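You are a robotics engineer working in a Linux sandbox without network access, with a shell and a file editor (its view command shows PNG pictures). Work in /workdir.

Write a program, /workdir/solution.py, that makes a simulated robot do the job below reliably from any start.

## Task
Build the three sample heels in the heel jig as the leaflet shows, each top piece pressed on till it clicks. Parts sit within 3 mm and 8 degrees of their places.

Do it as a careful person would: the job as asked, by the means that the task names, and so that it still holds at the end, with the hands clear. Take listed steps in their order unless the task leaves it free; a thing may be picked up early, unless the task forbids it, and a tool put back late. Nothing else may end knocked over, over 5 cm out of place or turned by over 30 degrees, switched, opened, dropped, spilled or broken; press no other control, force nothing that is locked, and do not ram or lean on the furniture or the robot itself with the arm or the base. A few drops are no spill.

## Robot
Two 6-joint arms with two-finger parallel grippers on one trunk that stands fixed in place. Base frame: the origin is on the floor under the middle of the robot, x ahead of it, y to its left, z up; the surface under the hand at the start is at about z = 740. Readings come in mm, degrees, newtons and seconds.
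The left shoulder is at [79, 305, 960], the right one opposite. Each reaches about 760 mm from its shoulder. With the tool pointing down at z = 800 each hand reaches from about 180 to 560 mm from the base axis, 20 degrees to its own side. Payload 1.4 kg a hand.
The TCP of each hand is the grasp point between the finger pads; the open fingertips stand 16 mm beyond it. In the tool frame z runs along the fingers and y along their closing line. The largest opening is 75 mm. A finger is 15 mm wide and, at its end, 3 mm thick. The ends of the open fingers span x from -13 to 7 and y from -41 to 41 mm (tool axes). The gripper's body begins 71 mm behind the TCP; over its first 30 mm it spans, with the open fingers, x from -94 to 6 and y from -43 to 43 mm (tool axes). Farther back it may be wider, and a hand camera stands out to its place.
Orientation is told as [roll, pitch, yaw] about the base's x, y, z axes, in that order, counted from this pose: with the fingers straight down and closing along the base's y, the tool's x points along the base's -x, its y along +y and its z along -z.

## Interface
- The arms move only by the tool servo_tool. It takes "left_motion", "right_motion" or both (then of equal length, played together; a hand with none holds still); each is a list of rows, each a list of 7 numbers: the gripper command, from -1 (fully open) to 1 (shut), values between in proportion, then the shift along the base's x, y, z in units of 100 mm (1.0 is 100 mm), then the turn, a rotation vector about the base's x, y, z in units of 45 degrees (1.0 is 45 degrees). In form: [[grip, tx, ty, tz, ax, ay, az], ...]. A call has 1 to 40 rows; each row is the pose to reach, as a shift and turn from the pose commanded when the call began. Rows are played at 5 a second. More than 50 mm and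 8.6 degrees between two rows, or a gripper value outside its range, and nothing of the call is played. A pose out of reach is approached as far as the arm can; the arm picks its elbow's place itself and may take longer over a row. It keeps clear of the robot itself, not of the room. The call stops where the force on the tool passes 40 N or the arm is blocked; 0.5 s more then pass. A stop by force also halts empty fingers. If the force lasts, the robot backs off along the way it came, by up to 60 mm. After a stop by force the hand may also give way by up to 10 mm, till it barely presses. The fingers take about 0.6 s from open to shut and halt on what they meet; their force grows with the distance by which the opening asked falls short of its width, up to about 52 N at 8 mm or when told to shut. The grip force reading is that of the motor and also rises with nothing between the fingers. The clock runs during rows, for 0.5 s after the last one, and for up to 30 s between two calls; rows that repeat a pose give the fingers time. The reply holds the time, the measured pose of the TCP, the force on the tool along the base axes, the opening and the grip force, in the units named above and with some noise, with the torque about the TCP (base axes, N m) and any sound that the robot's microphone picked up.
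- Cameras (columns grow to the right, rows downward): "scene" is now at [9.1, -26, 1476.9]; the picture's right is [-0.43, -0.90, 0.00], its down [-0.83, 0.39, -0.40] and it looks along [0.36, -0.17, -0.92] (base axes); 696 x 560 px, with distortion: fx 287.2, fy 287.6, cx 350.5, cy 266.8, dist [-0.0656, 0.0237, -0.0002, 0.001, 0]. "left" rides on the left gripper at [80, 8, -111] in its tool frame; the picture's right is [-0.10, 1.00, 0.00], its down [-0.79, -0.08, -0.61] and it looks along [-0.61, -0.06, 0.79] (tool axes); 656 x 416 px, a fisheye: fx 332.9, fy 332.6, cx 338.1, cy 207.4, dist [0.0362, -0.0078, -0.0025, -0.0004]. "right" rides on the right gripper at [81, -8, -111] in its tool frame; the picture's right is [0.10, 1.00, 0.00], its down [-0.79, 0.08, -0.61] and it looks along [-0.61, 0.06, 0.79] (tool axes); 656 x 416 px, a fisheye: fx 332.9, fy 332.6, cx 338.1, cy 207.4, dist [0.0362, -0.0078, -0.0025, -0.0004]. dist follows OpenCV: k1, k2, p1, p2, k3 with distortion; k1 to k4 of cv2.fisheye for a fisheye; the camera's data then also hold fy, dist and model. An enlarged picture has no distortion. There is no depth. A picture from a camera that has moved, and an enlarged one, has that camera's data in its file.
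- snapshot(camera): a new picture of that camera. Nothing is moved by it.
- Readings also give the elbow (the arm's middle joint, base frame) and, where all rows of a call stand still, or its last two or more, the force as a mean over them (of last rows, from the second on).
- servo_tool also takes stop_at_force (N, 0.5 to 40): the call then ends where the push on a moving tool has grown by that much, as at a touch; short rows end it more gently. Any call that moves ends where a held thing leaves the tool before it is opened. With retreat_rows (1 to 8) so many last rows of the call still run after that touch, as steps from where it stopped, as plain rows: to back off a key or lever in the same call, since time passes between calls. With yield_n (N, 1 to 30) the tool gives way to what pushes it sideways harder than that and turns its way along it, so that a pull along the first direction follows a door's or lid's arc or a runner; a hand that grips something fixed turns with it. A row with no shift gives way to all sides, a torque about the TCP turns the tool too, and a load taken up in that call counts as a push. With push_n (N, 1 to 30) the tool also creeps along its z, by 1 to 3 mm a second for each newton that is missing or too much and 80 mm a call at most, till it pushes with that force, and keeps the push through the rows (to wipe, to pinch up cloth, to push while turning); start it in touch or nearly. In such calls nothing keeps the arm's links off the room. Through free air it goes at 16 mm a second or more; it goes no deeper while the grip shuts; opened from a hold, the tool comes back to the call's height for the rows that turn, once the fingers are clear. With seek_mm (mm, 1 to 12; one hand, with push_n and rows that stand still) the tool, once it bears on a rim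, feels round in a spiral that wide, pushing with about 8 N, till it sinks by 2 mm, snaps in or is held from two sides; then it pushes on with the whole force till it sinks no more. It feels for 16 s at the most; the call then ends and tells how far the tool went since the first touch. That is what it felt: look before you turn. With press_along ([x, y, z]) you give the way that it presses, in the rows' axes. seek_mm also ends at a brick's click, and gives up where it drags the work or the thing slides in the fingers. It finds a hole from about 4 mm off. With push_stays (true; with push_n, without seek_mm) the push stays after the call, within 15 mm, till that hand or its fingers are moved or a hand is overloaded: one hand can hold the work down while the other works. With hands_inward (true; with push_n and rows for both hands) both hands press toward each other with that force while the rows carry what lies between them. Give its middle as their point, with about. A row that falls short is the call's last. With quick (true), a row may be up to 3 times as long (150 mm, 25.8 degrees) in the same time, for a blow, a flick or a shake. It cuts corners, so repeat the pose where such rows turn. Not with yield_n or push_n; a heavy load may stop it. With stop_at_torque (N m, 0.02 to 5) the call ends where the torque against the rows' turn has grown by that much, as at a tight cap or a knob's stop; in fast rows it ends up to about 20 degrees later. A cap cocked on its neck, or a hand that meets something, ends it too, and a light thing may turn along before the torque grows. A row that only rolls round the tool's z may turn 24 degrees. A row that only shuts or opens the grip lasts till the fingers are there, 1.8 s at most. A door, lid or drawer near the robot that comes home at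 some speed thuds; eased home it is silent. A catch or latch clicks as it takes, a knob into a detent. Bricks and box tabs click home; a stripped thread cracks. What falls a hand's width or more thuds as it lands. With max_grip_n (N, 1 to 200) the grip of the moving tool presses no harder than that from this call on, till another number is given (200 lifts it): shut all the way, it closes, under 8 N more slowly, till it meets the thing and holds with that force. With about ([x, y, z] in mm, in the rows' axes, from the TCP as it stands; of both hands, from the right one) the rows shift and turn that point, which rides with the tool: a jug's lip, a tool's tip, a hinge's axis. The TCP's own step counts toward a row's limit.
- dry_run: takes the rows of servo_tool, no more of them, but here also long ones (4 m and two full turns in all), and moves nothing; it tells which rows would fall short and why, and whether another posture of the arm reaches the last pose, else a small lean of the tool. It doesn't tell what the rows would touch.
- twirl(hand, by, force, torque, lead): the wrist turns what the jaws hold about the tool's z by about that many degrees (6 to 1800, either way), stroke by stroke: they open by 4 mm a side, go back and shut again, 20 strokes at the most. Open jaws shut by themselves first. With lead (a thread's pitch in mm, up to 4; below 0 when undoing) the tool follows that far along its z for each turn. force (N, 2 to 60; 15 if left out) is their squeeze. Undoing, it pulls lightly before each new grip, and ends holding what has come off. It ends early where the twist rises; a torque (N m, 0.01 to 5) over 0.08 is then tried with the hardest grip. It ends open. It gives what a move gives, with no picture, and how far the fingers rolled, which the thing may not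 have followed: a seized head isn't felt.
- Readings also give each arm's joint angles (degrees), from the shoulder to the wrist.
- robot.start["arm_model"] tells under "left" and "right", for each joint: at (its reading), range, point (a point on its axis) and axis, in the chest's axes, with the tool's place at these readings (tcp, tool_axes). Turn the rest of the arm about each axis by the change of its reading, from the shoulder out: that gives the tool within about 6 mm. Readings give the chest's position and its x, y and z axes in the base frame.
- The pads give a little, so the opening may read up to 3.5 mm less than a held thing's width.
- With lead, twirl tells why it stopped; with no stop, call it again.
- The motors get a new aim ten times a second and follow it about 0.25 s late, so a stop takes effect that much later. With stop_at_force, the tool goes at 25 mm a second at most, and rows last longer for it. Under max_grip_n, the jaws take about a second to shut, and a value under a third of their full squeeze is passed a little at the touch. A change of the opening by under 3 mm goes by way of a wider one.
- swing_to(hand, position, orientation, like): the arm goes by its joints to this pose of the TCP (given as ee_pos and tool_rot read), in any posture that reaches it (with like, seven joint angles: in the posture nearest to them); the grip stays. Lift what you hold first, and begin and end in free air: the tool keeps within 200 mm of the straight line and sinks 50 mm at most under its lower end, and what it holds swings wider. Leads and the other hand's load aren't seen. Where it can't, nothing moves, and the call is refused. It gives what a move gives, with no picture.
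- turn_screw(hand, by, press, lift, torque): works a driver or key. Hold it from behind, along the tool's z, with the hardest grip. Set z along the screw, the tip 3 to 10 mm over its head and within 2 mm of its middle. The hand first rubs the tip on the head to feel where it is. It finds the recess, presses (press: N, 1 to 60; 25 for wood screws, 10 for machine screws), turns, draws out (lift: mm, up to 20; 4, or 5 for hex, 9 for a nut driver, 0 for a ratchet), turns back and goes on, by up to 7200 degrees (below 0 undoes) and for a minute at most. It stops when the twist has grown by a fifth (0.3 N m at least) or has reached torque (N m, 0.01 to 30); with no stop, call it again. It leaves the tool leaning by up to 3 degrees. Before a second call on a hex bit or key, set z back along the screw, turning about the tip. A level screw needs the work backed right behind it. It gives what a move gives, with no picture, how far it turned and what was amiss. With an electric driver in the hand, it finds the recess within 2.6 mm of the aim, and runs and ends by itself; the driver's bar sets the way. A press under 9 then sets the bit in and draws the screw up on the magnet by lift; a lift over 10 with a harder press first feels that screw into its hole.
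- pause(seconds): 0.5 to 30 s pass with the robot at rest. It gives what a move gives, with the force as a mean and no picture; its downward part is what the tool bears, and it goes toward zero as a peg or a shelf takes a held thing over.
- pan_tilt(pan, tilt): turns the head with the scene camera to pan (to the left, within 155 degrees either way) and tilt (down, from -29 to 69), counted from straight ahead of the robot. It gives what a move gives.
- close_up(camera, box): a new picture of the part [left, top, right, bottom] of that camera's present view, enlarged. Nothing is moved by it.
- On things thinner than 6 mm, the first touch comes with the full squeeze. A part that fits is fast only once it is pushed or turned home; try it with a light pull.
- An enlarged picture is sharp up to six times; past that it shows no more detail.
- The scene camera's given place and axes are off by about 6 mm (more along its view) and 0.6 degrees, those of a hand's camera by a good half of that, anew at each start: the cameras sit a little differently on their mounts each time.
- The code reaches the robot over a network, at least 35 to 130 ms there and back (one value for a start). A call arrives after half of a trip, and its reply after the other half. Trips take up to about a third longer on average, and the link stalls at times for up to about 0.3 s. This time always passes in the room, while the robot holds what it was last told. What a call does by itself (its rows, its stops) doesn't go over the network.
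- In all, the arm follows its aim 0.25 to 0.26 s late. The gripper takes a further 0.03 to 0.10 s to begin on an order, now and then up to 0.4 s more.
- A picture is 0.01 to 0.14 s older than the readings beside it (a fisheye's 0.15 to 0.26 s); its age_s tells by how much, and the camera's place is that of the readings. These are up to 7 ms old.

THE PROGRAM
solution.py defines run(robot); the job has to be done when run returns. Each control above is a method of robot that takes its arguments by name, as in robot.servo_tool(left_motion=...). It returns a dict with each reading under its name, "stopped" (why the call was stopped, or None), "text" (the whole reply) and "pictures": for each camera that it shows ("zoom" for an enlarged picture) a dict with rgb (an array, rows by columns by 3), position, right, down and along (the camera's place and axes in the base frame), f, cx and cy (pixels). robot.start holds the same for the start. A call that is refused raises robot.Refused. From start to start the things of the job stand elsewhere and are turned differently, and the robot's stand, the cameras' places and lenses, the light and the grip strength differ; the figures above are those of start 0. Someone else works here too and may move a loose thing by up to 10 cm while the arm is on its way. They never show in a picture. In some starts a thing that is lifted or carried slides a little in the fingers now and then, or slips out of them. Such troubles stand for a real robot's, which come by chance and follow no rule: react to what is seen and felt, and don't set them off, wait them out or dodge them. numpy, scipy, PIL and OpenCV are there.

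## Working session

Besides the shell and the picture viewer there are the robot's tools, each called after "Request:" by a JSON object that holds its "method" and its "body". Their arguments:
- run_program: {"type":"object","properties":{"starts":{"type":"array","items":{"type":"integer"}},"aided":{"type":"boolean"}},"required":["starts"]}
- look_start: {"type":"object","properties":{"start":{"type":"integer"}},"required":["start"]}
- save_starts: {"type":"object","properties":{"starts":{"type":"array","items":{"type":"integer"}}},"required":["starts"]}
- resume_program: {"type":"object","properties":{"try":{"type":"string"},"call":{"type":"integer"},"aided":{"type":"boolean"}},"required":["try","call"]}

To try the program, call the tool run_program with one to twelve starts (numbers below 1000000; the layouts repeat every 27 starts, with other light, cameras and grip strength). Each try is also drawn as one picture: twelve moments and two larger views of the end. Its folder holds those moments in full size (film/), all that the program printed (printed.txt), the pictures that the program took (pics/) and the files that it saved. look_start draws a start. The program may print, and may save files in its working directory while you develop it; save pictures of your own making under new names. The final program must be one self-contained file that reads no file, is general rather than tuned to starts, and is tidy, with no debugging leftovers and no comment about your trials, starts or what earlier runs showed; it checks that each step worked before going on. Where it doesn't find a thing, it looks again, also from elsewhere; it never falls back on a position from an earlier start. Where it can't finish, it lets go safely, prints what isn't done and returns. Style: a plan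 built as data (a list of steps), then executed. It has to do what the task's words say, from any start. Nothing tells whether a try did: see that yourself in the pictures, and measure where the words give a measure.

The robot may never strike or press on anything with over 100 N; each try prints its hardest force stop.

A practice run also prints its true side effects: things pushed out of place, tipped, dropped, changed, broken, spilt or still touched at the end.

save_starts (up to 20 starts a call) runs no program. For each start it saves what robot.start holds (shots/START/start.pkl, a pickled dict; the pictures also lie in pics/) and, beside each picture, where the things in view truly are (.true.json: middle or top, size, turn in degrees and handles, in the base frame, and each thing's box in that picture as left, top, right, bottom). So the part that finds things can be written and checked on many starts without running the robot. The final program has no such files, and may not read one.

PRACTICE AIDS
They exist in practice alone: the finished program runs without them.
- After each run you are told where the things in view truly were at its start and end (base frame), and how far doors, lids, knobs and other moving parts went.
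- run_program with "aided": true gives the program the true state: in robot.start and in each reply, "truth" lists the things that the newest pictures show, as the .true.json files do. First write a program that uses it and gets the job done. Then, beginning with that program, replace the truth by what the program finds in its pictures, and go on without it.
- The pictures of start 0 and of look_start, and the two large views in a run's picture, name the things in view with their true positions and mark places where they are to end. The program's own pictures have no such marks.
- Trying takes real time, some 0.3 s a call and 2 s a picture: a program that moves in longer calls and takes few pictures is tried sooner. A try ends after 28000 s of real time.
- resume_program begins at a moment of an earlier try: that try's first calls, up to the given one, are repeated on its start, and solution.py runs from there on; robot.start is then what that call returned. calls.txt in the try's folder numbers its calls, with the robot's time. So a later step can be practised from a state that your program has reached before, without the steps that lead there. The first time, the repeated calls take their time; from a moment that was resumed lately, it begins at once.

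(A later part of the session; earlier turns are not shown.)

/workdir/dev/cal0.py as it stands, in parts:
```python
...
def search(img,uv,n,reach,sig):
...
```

View /tmp/s.png

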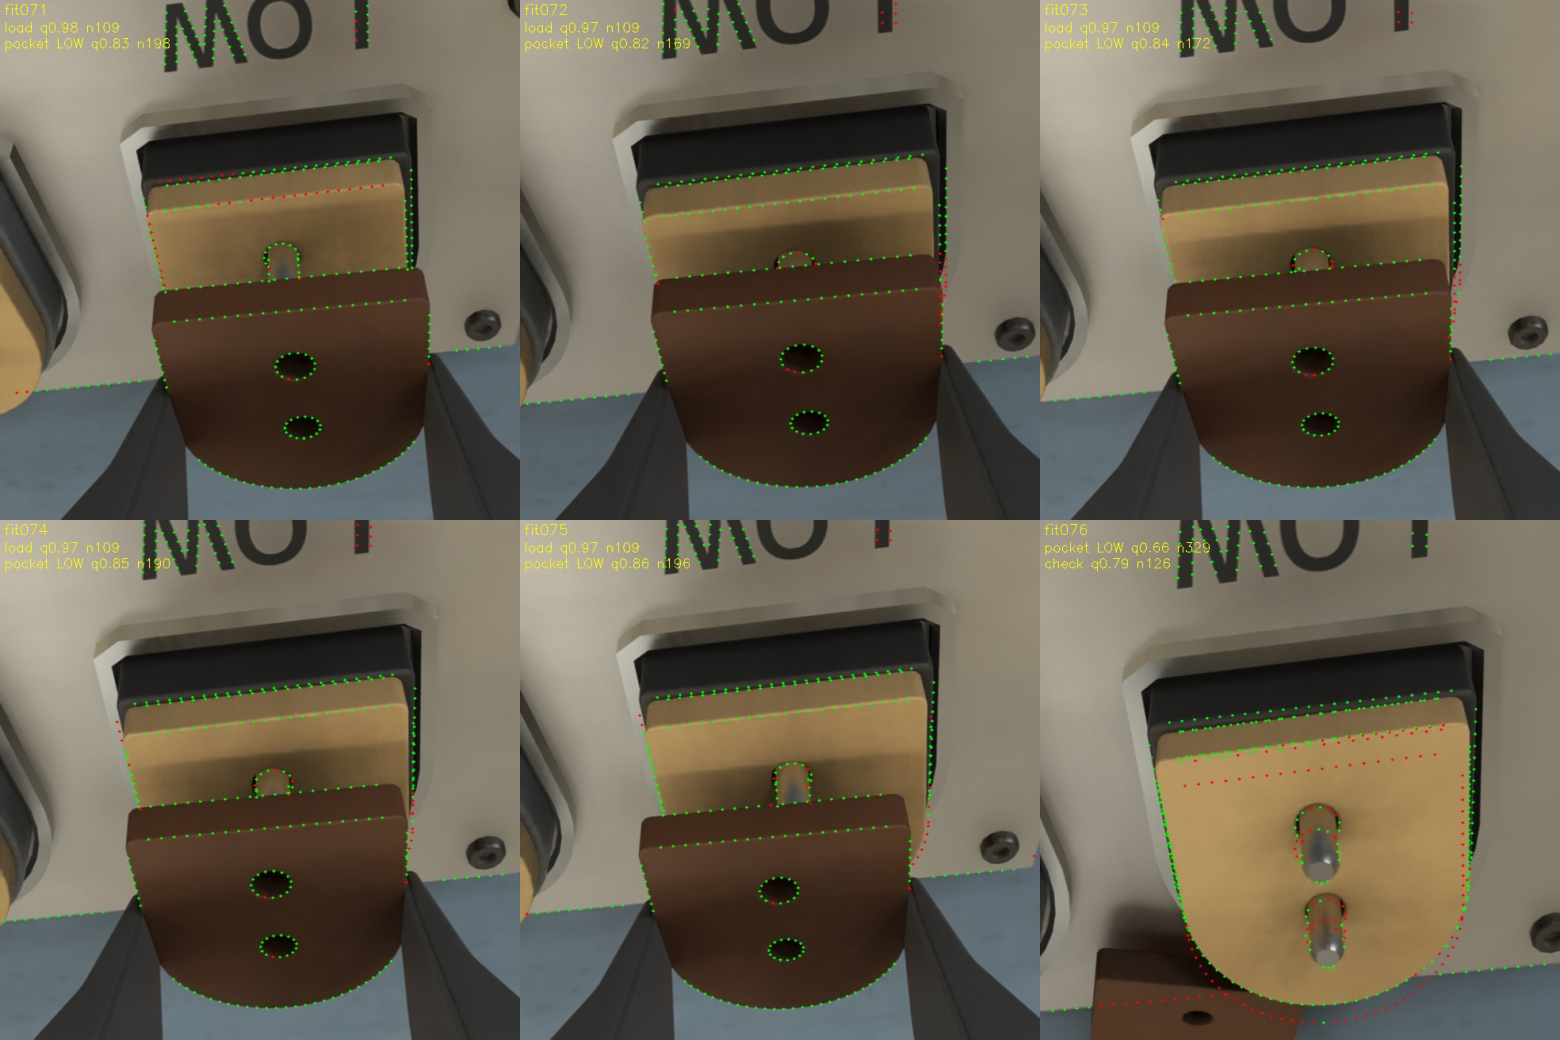

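```bash
cd /workdir/dev && cat > t_err.py <<'E'
import glob,re,sys,numpy as np
np.set_printoptions(precision=1,suppress=True,linewidth=200)
H={};T={};bad=[]
for f in sorted(sum((glob.glob('/workdir/runs/%s_start*/notes.txt'%p) for p in sys.argv[1:]),[])):
    if '027_start16' in f: continue
    key=None;home=[]
    for l in open(f):
        if '== STEP' in l:
            w=l.split(); key=' '.join(w[4:6])+' '+w[3]; nh=0
        m=re.search(r'\[(\d+)\]  HOME \[(.*?)\]',l)
        if m:
            v=np.array(m[2].split(),float); nh+=1
            if v[2]<6: H.setdefault(key,[]).append(v)
            if v[2]>2.5: bad.append('%s:%s %s#%d %s'%(f[14:26],m[1],key,nh,v))
        m=re.search(r' IN \d+ \[(.*?)\]',l)
        if m:
            v=np.array(m[1].split(),float)
            if np.hypot(*v[:2])>2.3: T.setdefault(key,[]).append(v[2])
for k in sorted(set(H)|set(T)):
    h=np.array(H.get(k,[[0,0,0]])); t=np.array(T.get(k,[0]))
    print('%-24s home n%2d mean %s sd %s min z %.1f | top n%2d mean %.1f sd %.1f min %.1f'%(k,len(h),h.mean(0),h.std(0),h[:,2].min(),len(t),t.mean(),t.std(),t.min()))
print(len(bad)); print(*bad[:25],sep='\n')
E
python3 t_err.py 024 025 026 027
```

```text
HIGH high seat           home n 1 mean [0. 0. 0.] sd [0. 0. 0.] min z 0.0 | top n20 mean -0.3 sd 0.3 min -1.0
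HIGH large thread        home n22 mean [ 0.4 -0.1  0.9] sd [0.7 0.3 0.3] min z 0.3 | top n 4 mean -0.6 sd 0.2 min -0.7
HIGH middling thread     home n22 mean [-0.1 -0.1  0.6] sd [0.5 0.2 0.5] min z -0.4 | top n11 mean -1.1 sd 0.7 min -2.6
HIGH orange cap          home n 1 mean [0. 0. 0.] sd [0. 0. 0.] min z 0.0 | top n15 mean -0.8 sd 0.7 min -2.6
HIGH small thread        home n24 mean [-0.2 -0.2  0.8] sd [0.6 0.4 0.6] min z -0.8 | top n 5 mean -3.6 sd 6.7 min -17.0
HIGH tiny thread         home n26 mean [-0.7 -0.2  0.9] sd [1.2 0.4 1.1] min z -1.1 | top n16 mean -0.4 sd 0.4 min -0.9
LOW black cap            home n 1 mean [0. 0. 0.] sd [0. 0. 0.] min z 0.0 | top n 9 mean -1.1 sd 0.8 min -2.1
LOW large thread         home n22 mean [ 0.8 -0.1  0.3] sd [1.  0.3 0.8] min z -2.0 | top n15 mean -3.1 sd 3.7 min -14.5
LOW low seat             home n 2 mean [-1.   0.1  0.2] sd [1.  0.5 0.3] min z -0.1 | top n17 mean -0.1 sd 0.4 min -1.0
LOW middling thread      home n20 mean [-0.1  0.1  0.1] sd [0.8 0.5 0.7] min z -1.4 | top n 5 mean -1.7 sd 1.0 min -2.9
MEDIUM grey cap          home n 1 mean [0. 0. 0.] sd [0. 0. 0.] min z 0.0 | top n21 mean -1.0 sd 0.8 min -3.8
MEDIUM large thread      home n23 mean [0.8 0.1 0.6] sd [0.6 0.3 0.5] min z -0.5 | top n 9 mean -1.2 sd 0.7 min -2.4
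MEDIUM medium seat       home n 1 mean [0. 0. 0.] sd [0. 0. 0.] min z 0.0 | top n 9 mean -0.1 sd 0.2 min -0.4
MEDIUM middling thread   home n22 mean [ 0.   0.  -0.1] sd [1.3 0.3 1.4] min z -6.2 | top n13 mean -0.9 sd 0.6 min -2.1
MEDIUM small thread      home n24 mean [0.  0.1 0.7] sd [0.6 0.3 0.9] min z -0.4 | top n17 mean -0.9 sd 0.5 min -1.8
5
026_start7/n:158 HIGH tiny thread#1 [-2.2 -1.1  2.8]
027_start19/:99 MEDIUM small thread#1 [-1.6  0.8  3. ]
027_start19/:100 MEDIUM small thread#2 [-1.1  0.5  2.9]
027_start19/:101 MEDIUM small thread#3 [-1.   0.2  2.6]
027_start27/:125 HIGH tiny thread#1 [-0.6 -0.7  2.9]
```

```bash
cd /workdir/dev && wc -l src/* && cat src/10_base.py src/15_dev.py src/20_models.py
```

```text
  125 src/10_base.py
   18 src/15_dev.py
  177 src/20_models.py
  249 src/30_vision.py
   33 src/35_leaflet.py
  291 src/40_arm.py
  142 src/50_bench.py
  163 src/60_routes.py
  390 src/70_job.py
 1588 total
"""Builds the three sample heels in the heel jig, as the leaflet shows.

The head camera finds the jig and the parts. The hand cameras then steer every grasp and every
insertion: a model of the edges in view is fitted to each picture, which tells where the hand truly
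is. A part that cannot go into the jig in one grasp is first put down, turned, on a free spot.

Lengths are in mm and angles in degrees. A pose is a 4 x 4 matrix.
"""
from collections import namedtuple
from contextlib import suppress
from dataclasses import dataclass
from functools import cache
from itertools import product

import cv2
import numpy as np
from scipy.spatial import ConvexHull
from scipy.spatial.transform import Rotation
import os, pickle, time  #dev
np.set_printoptions(precision=2, suppress=True, linewidth=200)  #dev

TABLE = 740.0
PLATE = TABLE + 6.0
SIDES = ('left', 'right')


class Trouble(Exception):
    """A step did not work; it may be tried again."""


# ---------------------------------------------------------------------------------------- poses

def pose(shift=(0, 0, 0), turn=(0, 0, 0)):
    """The pose with this shift and this rotation vector."""
    matrix = np.eye(4)
    matrix[:3, :3] = cv2.Rodrigues(np.radians(np.array(turn, float)))[0]
    matrix[:3, 3] = shift
    return matrix


def lying(x, y, yaw, z=0.0):
    return pose((x, y, z), (0, 0, yaw))


def raised(matrix, height):
    return pose((0, 0, height)) @ matrix


def inverse(matrix):
    return np.linalg.inv(matrix)


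def moved(matrix, points):
    return np.asarray(points) @ matrix[:3, :3].T + matrix[:3, 3]


def turn_of(matrix):
    return np.degrees(Rotation.from_matrix(matrix[:3, :3]).as_rotvec())


def yaw_of(matrix):
    return np.degrees(np.arctan2(matrix[1, 0], matrix[0, 0]))


def tilt_of(matrix):
    return np.degrees(np.arccos(np.clip(matrix[2, 2], -1, 1)))


def length(vectors):
    return np.linalg.norm(vectors, axis=-1)


def unit(vectors):
    return vectors / (length(vectors)[..., None] + 1e-12)


FINGERS_DOWN = np.diag([-1.0, 1.0, -1.0, 1.0])


def hand_pose(position, yaw, lean):
    """A hand with its closing line level and its fingers leaning forward from straight down."""
    return pose(position, (0, 0, yaw)) @ pose(turn=(0, -lean, 0)) @ FINGERS_DOWN


# ----------------------------------------------------------------------------------- kinematics

ARM_FOOT = {'left': np.array([60.0, 300.0, 960.0]), 'right': np.array([60.0, -300.0, 960.0])}
SHOULDER, UPPER_ARM, FOREARM, WRIST = 20.0, 264.0, 252.2, 74.0
FLANGE_TO_TCP = np.array([44.0, 0.0, 166.3])
JOINTS_LOW = np.array([-125.0, -80.0, 16.0, -74.0, -88.0, -118.0])
JOINTS_HIGH = np.array([125.0, 115.0, 160.0, 101.8, 88.0, 118.0])


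def joints_for(side, hands):
    """The six joint angles for each hand pose; out of reach, the elbow's angle is zero."""
    axes = hands[..., :3, :3]
    wrist = hands[..., :3, 3] - axes @ FLANGE_TO_TCP - ARM_FOOT[side]
    azimuth = np.arctan2(wrist[..., 1], wrist[..., 0])
    outward = np.stack([np.cos(azimuth), np.sin(azimuth), 0 * azimuth], -1)
    across = np.cross([0, 0, 1.0], outward)
    sideways = (axes[..., 2] * across).sum(-1)
    link = unit(axes[..., 2] - sideways[..., None] * across)
    knuckle = wrist - WRIST * link
    out, up = (knuckle * outward).sum(-1) - SHOULDER, knuckle[..., 2]
    span = np.hypot(out, up)
    first = np.arccos(np.clip((UPPER_ARM**2 + span**2 - FOREARM**2) / (2 * UPPER_ARM * span), -1, 1))
    second = np.arccos(np.clip((FOREARM**2 + span**2 - UPPER_ARM**2) / (2 * FOREARM * span), -1, 1))
    rise = np.arctan2(up, out)
    dip = np.arctan2(link[..., 2], (link * outward).sum(-1))
    hinge = np.cross(link, across)
    spin = np.arctan2((axes[..., 1] * hinge).sum(-1), -(axes[..., 0] * hinge).sum(-1))
    return np.degrees(np.stack([azimuth, np.pi / 2 - rise - first, first + second, rise - second - dip,
                                np.arcsin(np.clip(sideways, -1, 1)), spin], -1))


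def hand_at(side, joints):
    chain = pose(ARM_FOOT[side], (0, 0, joints[0])) @ pose((SHOULDER, 0, 0), (0, joints[1], 0))
    chain = chain @ pose((0, 0, UPPER_ARM), (0, joints[2], 0)) @ pose((0, 0, FOREARM), (0, joints[3], 0))
    chain = chain @ pose((0, 0, WRIST), (-joints[4], 0, 0)) @ pose(turn=(0, 0, joints[5]))
    return chain @ pose(FLANGE_TO_TCP)


def joint_room(joints):
    """How far the joint nearest to its limit is from it."""
    return np.minimum(joints - JOINTS_LOW, JOINTS_HIGH - joints).min(-1)
#dev{
DEV = {'n': 0, 'tag': '', 'draw': True, 'log': [], 'dir': '.'}
def dev_draw(picture, sketch, found):
    if not DEV['draw']: return
    if not hasattr(picture, 'dev'):
        DEV['n'] += 1; picture.dev = np.ascontiguousarray(picture.image[:, :, ::-1].clip(0, 255).astype(np.uint8)); picture.dev_n = DEV['n']; picture.dev_k = 0
    im = picture.dev
    if sketch is not None:
        for u, h in zip(sketch.pixels + sketch.rates @ (found.values - sketch.values), sketch.hits):
            cv2.circle(im, tuple((u * 16).round().astype(int).tolist()), 18, (0, 255, 0) if h else (0, 0, 255), -1, cv2.LINE_AA, 4)
    cv2.putText(im, '%s q%.2f n%d' % (DEV['tag'], found.quality, found.count), (5, 40 + 20 * picture.dev_k), 0, .55, (0, 255, 255), 1); picture.dev_k += 1
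    cv2.imwrite('%s/fit%03d.jpg' % (DEV['dir'], picture.dev_n), im)
def dev_dump(picture, tag, form, *rest):
    with open(DEV['dir'] + '/dump.pkl', 'ab') as f: pickle.dump((picture.index, DEV['n'], tag, form.name, *rest), f)
def note(*a):
    line = ' '.join('%.2f' % x if isinstance(x, float) else str(x) for x in a)
    with open(DEV['dir'] + '/notes.txt', 'a') as f: f.write('[%d] %s\n' % (DEV['n'], line))
#dev}
# --------------------------------------------------------------------------------------- shapes

Edges = namedtuple('Edges', 'points tangents weights printed')


def edges_of(points, tangents, weights=1.0, printed=False):
    """Points on edges. A printed edge is dark on its left, seen from above."""
    count = len(points)
    return Edges(np.array(points, float), unit(np.broadcast_to(tangents, (count, 3)).astype(float)),
                 np.broadcast_to(weights, count), np.full(count, printed))


def joined(pieces):
    return Edges(*(np.concatenate(column) for column in zip(*pieces)))


def stroke(start, end, spacing=2.0, weights=1.0, printed=False):
    start, end = np.array(start, float), np.array(end, float)
    count = max(2, int(length(end - start) / spacing))
    shares = (np.arange(count)[:, None] + 0.5) / count
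    return edges_of(start + shares * (end - start), end - start, weights, printed)


def arc(centre, radius, angles, weights=1.0):
    cos, sin = np.cos(np.radians(angles)), np.sin(np.radians(angles))
    return edges_of(centre + radius * np.c_[cos, sin, 0 * cos], np.c_[-sin, cos, 0 * cos], weights)


def solid(points):
    """The faces of the convex body round these points, as rows of outward normal and offset."""
    return np.unique(ConvexHull(points).equations.round(4), axis=0)


def column(outline, bottom, top):
    return np.vstack([outline + (0, 0, bottom), outline + (0, 0, top)])


def behind(faces, eye, points, margin):
    """Which points the convex body, grown by the margin, hides from the eye."""
    start = faces[:, :3] @ eye + faces[:, 3] - margin
    end = points @ faces[:, :3].T + faces[:, 3] - margin
    crossing = start / (start - end + 1e-12)
    enters = np.where(start > 0, crossing, 0).max(1)
    leaves = np.where(end > 0, crossing, 1).min(1)
    return ~((start > 0) & (end > 0)).any(1) & (enters < leaves)


PIN_PLACES, PIN_RADIUS, PIN_CHAMFER, HOLE_RADIUS = (-9.0, 9.0), 3.0, 1.25, 3.5


class Form:
    """A heel part. Its origin is at the bottom, midway between the pins; x points to the round end."""

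    def __init__(self, name, colour, size, height, pins=0.0, holes=False):
        self.name, self.colour, self.height, self.pins, self.holes = name, colour, height, pins, holes
        self.top = max(height, pins)
        self.radius = 28.0 - 1.805 * size
        self.back = 24.0 - 0.72 * size
        self.hub = 8.0 - 0.615 * size
        self.bevel = 1.1 if pins else 0.12
        narrow, start = self.radius - 1.5, 3.0 - self.back
        flank = narrow + 1.5 * 3.0 / (self.back + self.hub)
        self.rim = joined([arc((self.hub, 0, 0), self.radius, np.linspace(-90, 90, 37)),
                           stroke((self.hub, self.radius, 0), (start, flank, 0)),
                           stroke((-self.back, narrow - 3, 0), (-self.back, 3 - narrow, 0)),
                           stroke((start, -flank, 0), (self.hub, -self.radius, 0))])
        corners = [(-self.back + inset, side * (narrow - 1.5 + inset), 0) for side in (-1, 1) for inset in (0, 1.5)]
        self.outline = np.vstack([self.rim.points[:37:3], corners])
        self.corners = column(self.outline, 0, height)
        self.faces = solid(self.outline[:, :2])
        self.solids = [(solid(self.corners), -0.3 - 0.6 * self.bevel)]
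        for x in PIN_PLACES if pins else ():
            ring = arc((x, 0, 0), PIN_RADIUS, np.arange(0, 360, 30)).points
            self.solids.append((solid(column(ring, height, pins - PIN_CHAMFER)), -0.3))

    def distance(self, points):
        """How far the points, seen from above, lie outside the outline."""
        return (points[..., :2] @ self.faces[:, :2].T + self.faces[:, 2]).max(-1)

    def edges(self, eye):
        points, tangents = self.rim.points, self.rim.tangents
        outward = np.cross(tangents, (0, 0, 1))
        ahead = ((eye - points) * outward).sum(1)
        sight = unit(np.c_[ahead, np.full(len(ahead), eye[2] - self.height)])
        facing = sight[:, 0] > 0.15
        normal = np.where(ahead[:, None] > 0, np.sqrt(0.5), sight[:, ::-1] * (1, -1))
        rounding = self.bevel * (normal - 1)
        upper = points + outward * rounding[:, :1] + np.outer(self.height + rounding[:, 1], (0, 0, 1))
        upper_weights = np.where(ahead < 0, 1.0, facing * (0.2 if self.pins else 0.6))
        pieces = [edges_of(upper, tangents, upper_weights), edges_of(points, tangents, 1.0 * facing)]
        for x in PIN_PLACES:
            if self.holes:
                pieces.append(arc((x, 0, self.height), HOLE_RADIUS, np.arange(0, 360, 24)))
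            elif self.pins:
                towards = np.degrees(np.arctan2(eye[1], eye[0] - x))
                for foot in arc((x, 0, 0), PIN_RADIUS, towards + np.array([-90, 90])).points:
                    pieces.append(stroke(foot + (0, 0, self.height + 1), foot + (0, 0, self.pins - 2)))
                pieces.append(arc((x, 0, self.height), PIN_RADIUS, towards + np.linspace(-60, 60, 5)))
                pieces.append(arc((x, 0, self.pins), PIN_RADIUS - PIN_CHAMFER, towards + np.array([150, 180, 210])))
        return joined(pieces)


POCKETS = {'LOW': (2.2, 85.0), 'MEDIUM': (2.2, 0.0), 'HIGH': (2.2, -85.0)}
POCKET_FLOOR, RIM, LAYER = 1.6, 4.8, 8.0
# The straight edges of the letters of LOW, MEDIUM and HIGH on the jig: from x, y to x, y.
LETTERING = np.array([
    (-35.3, 104.47, -46.0, 104.47), (-44.0, 102.3, -35.5, 102.3), (-46.62, 103.9, -46.62, 96.4),
    (-44.79, 96.5, -44.79, 101.7), (-35.4, 81.32, -46.0, 78.58), (-43.5, 77.26, -35.5, 79.02),
    (-35.4, 74.89, -43.5, 76.68), (-45.9, 75.52, -38.2, 73.73), (-38.2, 73.2, -45.9, 71.38),
    (-42.9, 70.23, -35.5, 71.91), (-35.6, 67.88, -43.4, 69.57), (-46.0, 68.29, -35.4, 65.52),
    (-37.5, 22.6, -43.8, 22.6), (-43.7, 21.35, -39.4, 21.35), (-39.4, 16.01, -43.7, 16.01),
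    (-43.8, 14.74, -37.4, 14.74), (-37.4, 13.05, -43.8, 13.05), (-36.78, 7.7, -36.78, 12.4),
    (-44.47, 12.5, -44.47, 7.4), (-39.96, 8.2, -39.96, 10.9), (-37.96, 11.0, -37.96, 7.8),
    (-41.14, 10.8, -41.14, 7.9), (-43.3, 7.5, -43.3, 10.7), (-37.4, 5.21, -43.8, 5.21),
    (-42.8, 3.76, -38.8, 3.76), (-44.47, 4.6, -44.47, 2.2), (-36.78, 1.6, -36.78, 4.5),
    (-37.6, -2.98, -43.7, -2.98), (-43.6, -4.43, -37.7, -4.43), (-37.5, -6.26, -41.3, -6.26),
    (-42.0, -7.7, -37.6, -7.7), (-37.6, -11.52, -41.4, -11.52), (-41.7, -12.98, -37.5, -12.98),
    (-37.5, -14.53, -43.8, -14.53), (-43.7, -15.77, -39.1, -15.77), (-39.3, -21.11, -43.7, -21.11),
    (-43.8, -22.37, -37.4, -22.37), (-35.4, -64.73, -46.0, -64.73), (-46.0, -67.06, -42.1, -67.06),
    (-38.7, -67.06, -35.5, -67.06), (-41.48, -67.8, -41.48, -71.5), (-39.61, -71.8, -39.61, -68.0),
    (-35.5, -72.48, -39.0, -72.48), (-42.4, -72.48, -46.0, -72.48), (-46.1, -74.76, -35.5, -74.76),
    (-35.5, -77.27, -46.1, -77.27), (-45.9, -79.62, -35.3, -79.62), (-40.44, -92.6, -40.44, -88.8),
    (-44.2, -93.24, -41.1, -93.24), (-35.4, -95.68, -46.0, -95.68), (-46.0, -98.04, -42.4, -98.04),
    (-39.0, -98.04, -35.4, -98.04), (-39.61, -102.6, -39.61, -98.8), (-41.48, -98.9, -41.48, -102.8),
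    (-35.4, -103.43, -38.8, -103.43), (-42.1, -103.43, -45.9, -103.43), (-46.1, -105.75, -35.4, -105.75)])


class JigForm:
    """The jig. Its origin is the middle of the plate's top; x points the way the round ends do."""
    half = np.array([52.4, 144.7])
    height, pins = 5.0, 0.0
    outline = np.array([(1, 1, 0), (1, -1, 0), (-1, -1, 0), (-1, 1, 0)]) * (*half, 0)
    corners = column(outline, TABLE - PLATE, 0)
    solids = [(solid(list(product((x - 28, x + 39), (y - 32, y + 32), (0, RIM)))), 0.0) for x, y in POCKETS.values()]

    def distance(self, points):
        return (np.abs(points[..., :2]) - self.half).max(-1)

    def edges(self, eye):
        x, y = self.half
        pieces = [stroke((a, b, 0), (c, d, 0), 1.5, 0.7, True) for a, b, c, d in LETTERING]
        pieces.append(stroke((x, 3 - y, 0), (x, y - 3, 0), 3.0))
        pieces += [stroke((x - 3, side * y, 0), (3 - x, side * y, 0), 3.0)
                   for side in (-1, 1) if side * eye[1] < y - 10]
        return joined(pieces)


class Fingers:
    """The fingers at one opening, in the tool frame."""
    # Each slice: its z, its least and greatest x, and the finger's thickness there.
    slices = [(16, -6.7, 4.0, 3.0), (2.1, -20.0, 4.3, 5.3), (-14, -34.5, 4.7, 8.0), (-60, -76.0, 6.0, 30.0)]

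    def __init__(self, gap):
        self.gap = gap
        self.rings = np.array([[[(x, side * (gap / 2 + y), z) for x in (low, high) for y in (0, thick)]
                                for z, low, high, thick in self.slices] for side in (-1, 1)])
        self.solids = []

    def screen(self):
        """The same fingers as something that hides what lies behind them."""
        self.solids = [(solid(finger[first:last].reshape(-1, 3)), 1.5)
                       for finger in self.rings for first, last in ((0, 3), (2, 4))]
        return self

    def edges(self, eye):
        pieces = []
        for side in (-1, 1):
            line = np.array([(4, 0, 16), (-6.7, 0, 16), (-20, 0.14, 2.1), (-43.5, 1.7, -24),
                             (4, 2.97, 16), (4.68, 8.0, -14)])
            line = (line + (0, self.gap / 2, 0)) * (1, side, 1)
            for a, b in ((0, 1), (1, 2), (2, 3), (4, 5)):
                trim = 0.12 * (line[b] - line[a])
                pieces.append(stroke(line[a] + trim, line[b] - trim, 1.5))
        return joined(pieces)


JIG = JigForm()
```

```bash
cd /workdir/dev && cat src/40_arm.py
```

```text
# ----------------------------------------------------------------------------------------- arms

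WIDEST, GENTLE_GRIP, FULL_GRIP = 75.0, 14, 200
POSTURE = ('ee_pos', 'tool_rot', 'joint angles')
SLACK = np.array([0.25, 0.9, 0.4, 0.35, 0.3, 0.43])
FINE_JOINTS = np.eye(6)[:, [1, 3, 4]]
SWING = np.array([0, 0, 0, 0, 1.5, 0])
# The joints' stiffness, in N mm of work for a degree of motion, for each degree of lead.
STIFFNESS = np.array([80, 80, 80, 10, 10, 10]) * 1000 * np.radians(1)**2
# Near its full stretch the elbow is moved slowly, and it is never straightened further than this.
STRAIGHTEST = 19.0
STILL = np.array([0.03, 0.03, 0.04, 0.08, 0.08, 0.2])
# How far a hand may be from where it is believed to be: x, y, z and three turns.
UNSEEN_DOUBT = np.array([14.0, 14.0, 8.0, 4.0, 4.0, 4.0])
FAR_DOUBT = np.array([14.0, 14.0, 6.0, 2.0, 2.0, 2.0])
TRAVEL_DOUBT = np.array([5.0, 5.0, 3.0, 1.0, 1.0, 1.0])
NUDGE_DOUBT = np.array([2.0, 2.0, 2.0, 0.7, 0.7, 0.7])


def line(start, goal, stride, turn_stride=5.0):
    """Poses on the straight way from the start (left out) to the goal."""
    shift, turn = goal[:3, 3] - start[:3, 3], turn_of(goal @ inverse(start))
    count = int(max(1, np.ceil(length(shift) / stride), np.ceil(length(turn) / turn_stride)))
    poses = [pose(turn=turn * n / count) @ start for n in range(1, count + 1)]
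    for n, between in enumerate(poses, 1):
        between[:3, 3] = start[:3, 3] + shift * n / count
    return poses


def hand_balls(side, gap):
    """Balls (x, y, z, radius in the tool frame) that stand for the hand and the wrist."""
    rings = Fingers(gap).rings
    levels = [rings[:, n] + share * (rings[:, n + 1] - rings[:, n])
              for n in range(3) for share in (0, 0.33, 0.67)]
    fingers = np.concatenate(levels).reshape(-1, 3)
    body = [(x, y, z, 12) for x in (-82, -44, -6) for y in (-33, 0, 33) for z in (-80, -105)]
    camera = (80, 8 if side == 'left' else -8, -111, 21)
    return np.vstack([np.c_[fingers, np.zeros(len(fingers))], body, camera,
                      (35, 0, -115, 20), (-44, 0, -135, 33), (-44, 0, -175, 38)])


class Arm:
    """One arm: it knows its true pose as the camera last told it, and leads its sticky joints."""

    def __init__(self, robot, side):
        self.robot, self.side = robot, side
        self.parked = self.measured = self.clicked = False
        self.read(robot.pause(seconds=0.5))
        self.aim = self.goal = self.reading
        self.lens = Picture(robot.snapshot(camera=side)['pictures'][side])
        self.stated_mount = self.mount = inverse(self.reading) @ self.lens.pose
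        self.correction = self.usual = np.zeros(6)
        self.doubt, self.memory, self.findings = UNSEEN_DOUBT, [], []
        self.opening, self.load, self.grasp = WIDEST, None, None
        self.measure_mount()

    def read(self, reply):
        self.reading = pose(reply[f'{self.side}_ee_pos'])
        self.reading[:3, :3] = Rotation.from_euler('xyz', reply[f'{self.side}_tool_rot'], degrees=True).as_matrix()
        self.reading = self.reading @ FINGERS_DOWN
        self.gap = reply[f'{self.side}_finger_gap']
        self.force = np.array(reply[f'{self.side}_ft_force'])
        self.reply = reply
        self.listen(reply)

    def listen(self, reply):
        self.clicked |= any(sound in (reply.get('heard') or '') for sound in ('snap', 'click'))

    def twist(self, position, correction):
        """The turn of a correction, which is told about the axes outward, across and up."""
        outward = self.outward(position)
        turn = correction[3] * outward + correction[4] * outward @ lying(0, 0, -90)[:3, :3] + (0, 0, correction[5])
        return Rotation.from_rotvec(turn, degrees=True).as_matrix()

    def outward(self, position):
        return unit((position - ARM_FOOT[self.side]) * (1, 1, 0))

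    def true_pose(self, change=0.0):
        correction, true = self.correction + change, self.reading.copy()
        true[:3, :3] = self.twist(true[:3, 3], correction) @ true[:3, :3]
        true[:3, 3] += correction[:3]
        return true

    def joints_at(self, true, correction):
        """The joint angles that are read when the hand truly is at these poses."""
        hands = np.array(true)
        hands[..., :3, 3] -= correction[:3]
        hands[..., :3, :3] = self.twist(hands[..., :3, 3], -correction) @ hands[..., :3, :3]
        return joints_for(self.side, hands)

    def correct(self, change):
        self.correction, self.doubt = self.correction + change, NUDGE_DOUBT
        self.memory.append((self.true_pose(), self.correction))
        self.findings.append(self.correction)
        self.usual = np.median(self.findings, 0)

    def recall(self, goal):
        """Takes up the correction that was found at poses like this one."""
        if self.memory:
            unlike = np.array([length((goal - hand)[:3, 3]) / 150 + length(turn_of(goal @ inverse(hand))) / 60
                               for hand, _ in self.memory])
            self.correction = np.average([found for _, found in self.memory], 0, (unlike + 0.2)**-4)
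            self.doubt = np.minimum(TRAVEL_DOUBT * (1 + unlike.min()), FAR_DOUBT)

    def forget(self):
        self.memory, self.correction, self.doubt = [], self.usual, np.maximum(self.doubt, FAR_DOUBT)

    def camera(self, change=0.0):
        """Takes the base frame into the hand camera's."""
        return inverse(self.true_pose(change) @ self.mount)

    def load_pose(self):
        return self.true_pose() @ self.load.pose

    def holds(self):
        return self.opening == 0 and self.gap > 15

    def look(self, points=None, margin=15):
        """A picture of the whole view, or an enlarged one of these points of the base frame."""
        if points is None:
            picture = Picture(self.robot.snapshot(camera=self.side)['pictures'][self.side])
        else:
            reply = self.robot.close_up(camera=self.side, box=self.lens.box(moved(self.camera(), points), margin))
            picture = Picture(reply['pictures']['zoom'])
            self.listen(reply)
        self.reading = picture.pose @ inverse(self.stated_mount)
        picture.pose = inverse(self.camera())
        return picture

    def screens(self):
        """What hides things from the hand camera: the fingers and their load."""
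        seen = inverse(self.mount)
        hiding = [(Fingers(self.gap).screen(), seen)]
        return hiding + ([(self.load.form, seen @ self.load.pose)] if self.load else [])

    def measure_mount(self):
        """Finds from the fingers' edges where the camera truly sits on the hand."""
        fingers = Fingers(self.gap)
        picture = self.look(moved(self.true_pose(), fingers.rings[:, :3].reshape(-1, 3)), 25)
        for depth in (0, 4, -4, 8, -8, 12, -12):
            guess = inverse(self.mount) @ pose(depth * self.mount[:3, 2])
            found = fit(picture, lambda x: [(fingers, guess @ pose(x[:3], x[3:]))], (3, 3, 3, 0.35, 0.35, 0.35))
            note('mount', self.side, depth, found.values, found.quality)  #dev
            if found.quality > 0.87:
                self.mount, self.measured = inverse(guess @ pose(found.values[:3], found.values[3:])), True
                return

    def play(self, aims, **options):
        """Sends the commanded pose through these poses."""
        poses = [self.aim]
        for aim in aims:
            poses += line(poses[-1], aim, 48, 8.3)
        grip = 1 - 2 * self.opening / WIDEST
        for first in range(1, len(poses), 40):
            chunk = poses[first:first + 40]
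            rows = [[grip, *((aim - self.aim)[:3, 3] / 100), *(turn_of(aim @ inverse(self.aim)) / 45)] for aim in chunk]
            self.read(self.robot.servo_tool(**{f'{self.side}_motion': np.array(rows).tolist()}, **options))
            self.aim, self.parked = chunk[-1], False
            extra = [l for l in self.reply['text'].splitlines() if not l.startswith(('left_', 'right_', 't:', 'chest', 'head pan')) and 'allow a turn' not in l and 'stops so far' not in l]  #dev
            if extra or self.reply['stopped']: note('  TEXT', extra, repr(self.reply.get('heard')))  #dev
            if self.reply['stopped']:
                self.aim = self.reading
                raise Trouble(f'the {self.side} arm was stopped ({self.reply["stopped"].split(";")[0]})')
            if 'out of reach' in self.reply['text']:
                self.settle()
                raise Trouble(f'the {self.side} arm fell short of a pose')

    def settle(self):
        """Makes the commanded pose the measured one again."""
        self.aim, now = self.reading, {name: self.reply[f'{self.side}_{name}'] for name in POSTURE}
        with suppress(self.robot.Refused):
            self.read(self.robot.swing_to(hand=self.side, position=now['ee_pos'], orientation=now['tool_rot'],
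                                          like=now['joint angles']))

    def drive(self, path, touching=False):
        """Takes the joints through these angles; each is led by what its friction takes."""
        first = joints = joints_for(self.side, self.reading)
        heading, aims = np.zeros(6), []
        for wanted in path:
            going = np.abs(wanted - joints) > STILL
            heading = np.where(going, np.sign(wanted - joints), heading)
            joints = np.where(going, wanted, joints)
            aims.append(hand_at(self.side, np.clip(joints + heading * SLACK, JOINTS_LOW, JOINTS_HIGH)))
        self.play(aims + aims[-1:])
        surprise = np.abs(heading) * (joints - joints_for(self.side, self.reading))
        note('  move', (self.reading - hand_at(self.side, path[-1]))[:3, 3], turn_of(self.reading @ inverse(hand_at(self.side, path[-1]))), 'F', self.force, 'sur', surprise, 'dq', joints - first)  #dev
        if not touching:
            trust = np.where(np.abs(joints - first) > 1.5, 0.5, 0.15)
            self.aim = hand_at(self.side, joints_for(self.side, self.aim) - trust * np.clip(surprise, -1.5, 1.5))

    def follow(self, path):
        """Goes through these true poses; where the arm is too short for one, it stays nearer to the shoulder."""
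        route = [joints_for(self.side, self.reading)]
        for true in path:
            nearer = np.repeat(true[None], 70, 0)
            nearer[:, :3, 3] -= np.outer(range(70), self.outward(true[:3, 3]))
            options = self.joints_at(nearer, self.correction)
            short = (options[:, 2] > STRAIGHTEST).argmax()
            steps = np.abs(options[short] - route[-1])[:3].max() / np.clip(options[short, 2] / 10, 2, 5.2)
            route += list(np.linspace(route[-1], options[short], 2 + int(steps))[1:])
        room = joint_room(np.array(route[1:]))
        if room.min() < 0 or short: note('  LIMIT', room.min(), 'short', short, route[1 + room.argmin()], room.argmin(), len(room))  #dev
        if short > 10 or room[-1] < -1 or room.min() < -8:
            raise Trouble(f'the {self.side} arm does not reach so far')
        self.drive(route[1:])

    def move(self, *goals):
        self.goal = goals[-1]
        self.follow([hand for start, goal in zip((self.true_pose(), *goals), goals) for hand in line(start, goal, 12)])

    def travel(self, goal, floor):
        """Goes to a far pose, keeping the hand above floor(points); if stopped, once more by way of home."""
        self.goal = goal
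        self.recall(goal)
        try:
            self.follow(self.way(goal, floor))
        except Trouble:
            if self.reply['stopped']:
                raise
            for stop in (hand_pose(ARM_FOOT[self.side] + (300, 0, -30), 0, 0), goal):
                self.follow(self.way(stop, floor))

    def way(self, goal, floor):
        """Straight up, then across by the joints, then straight down."""
        balls = hand_balls(self.side, WIDEST)
        if self.load:
            balls = np.vstack([balls, np.pad(moved(self.load.pose, self.load.form.outline), ((0, 0), (0, 1)))])

        def shortfall(hand):
            points = moved(hand, balls[:, :3])
            return max(0.0, (floor(points, balls[:, 3]) + balls[:, 3] - points[:, 2]).max())

        start = self.true_pose()
        ends = np.array([joints_for(self.side, raised(hand, shortfall(hand))) for hand in (start, goal)])
        count = int(max(np.abs(ends[1] - ends[0]).max() / 5, length((goal - start)[:3, 3]) / 30)) + 2
        path = [hand_at(self.side, joints) for joints in np.linspace(*ends, count)]
        for hand in path:
            hand[0, 3] = min(hand[0, 3], max(start[0, 3], goal[0, 3], 520))
        steps = np.arange(count)
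        lifts = (np.array([shortfall(hand) for hand in path]) - 12 * np.abs(steps[:, None] - steps)).max(1)
        path = [raised(hand, lift) for hand, lift in zip(path, lifts)]
        return line(start, path[0], 15) + path + line(path[-1], goal, 15)

    def rates(self, joints, point):
        """How far this point of the hand moves for a degree of each joint."""
        places = [moved(hand_at(self.side, joints + step), point) for step in 0.01 * np.eye(6)]
        return 100 * (np.array(places) - moved(hand_at(self.side, joints), point)).T

    def lower(self, point, target, run_up=0.0, touching=False):
        """Brings a point of the hand straight down to the target, turning three joints only.

        The joints stick and slip in short moves, so with a run-up each of the three starts afresh
        from the same side, and the others stand still.
        """
        joints, start = joints_for(self.side, self.reading), moved(self.true_pose(), point)
        offset = moved(self.reading, point) - start
        top = max(start[2], target[2] + run_up)
        stops = [(*start[:2], top)] + [(*target[:2], top)] * 3 if run_up else []
        heights = np.linspace(top, target[2], 2 + int((top - target[2]) / 3.5))[1:]
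        path = []
        for stop in stops + [(*target[:2], height) for height in heights]:
            for _ in range(3):
                miss = stop + offset - moved(hand_at(self.side, joints), point)
                joints = joints + FINE_JOINTS @ np.linalg.solve(self.rates(joints, point) @ FINE_JOINTS, miss)
            path.append(joints - SWING * (run_up > 0 and len(path) in (1, 2)))
        self.drive(path, touching)

    def leading(self, joints, point, force):
        """The pose to command so that this point of the hand bears straight down with this force."""
        lead = -force * self.rates(joints, point)[2] / STIFFNESS
        return hand_at(self.side, np.clip(joints + lead + np.clip(3 * lead, -SLACK, SLACK), JOINTS_LOW, JOINTS_HIGH))

    def press(self, point, force):
        aim = self.leading(joints_for(self.side, self.reading), point, force)
        ends = joints_for(self.side, np.array([self.aim, aim]))
        before = self.reading  #dev
        self.play([hand_at(self.side, joints) for joints in np.linspace(*ends, 4)[[1, 2, 3, 3]]])
        note('  press', force, moved(self.reading, point) - moved(before, point), turn_of(self.reading @ inverse(before)), 'F', self.force)  #dev

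    def wipe(self, point, force, shift):
        """Draws a point of the hand along by this shift, while it bears down with this force."""
        path = line(self.reading, pose(shift) @ self.reading, 4)
        self.press(point, force)
        self.play([self.leading(joints_for(self.side, hand), point, force) for hand in path + path[-1:]])
        note('  wipe', force, (self.reading - path[-1])[:3, 3], 'F', self.force)  #dev
        self.press(point, 0)

    def grip(self, opening, force=FULL_GRIP):
        self.opening = min(opening, WIDEST)
        self.play([self.aim] * 3, max_grip_n=force)
        note('  grip', opening, force, self.gap, self.reply[self.side + '_grip_force'])  #dev
```

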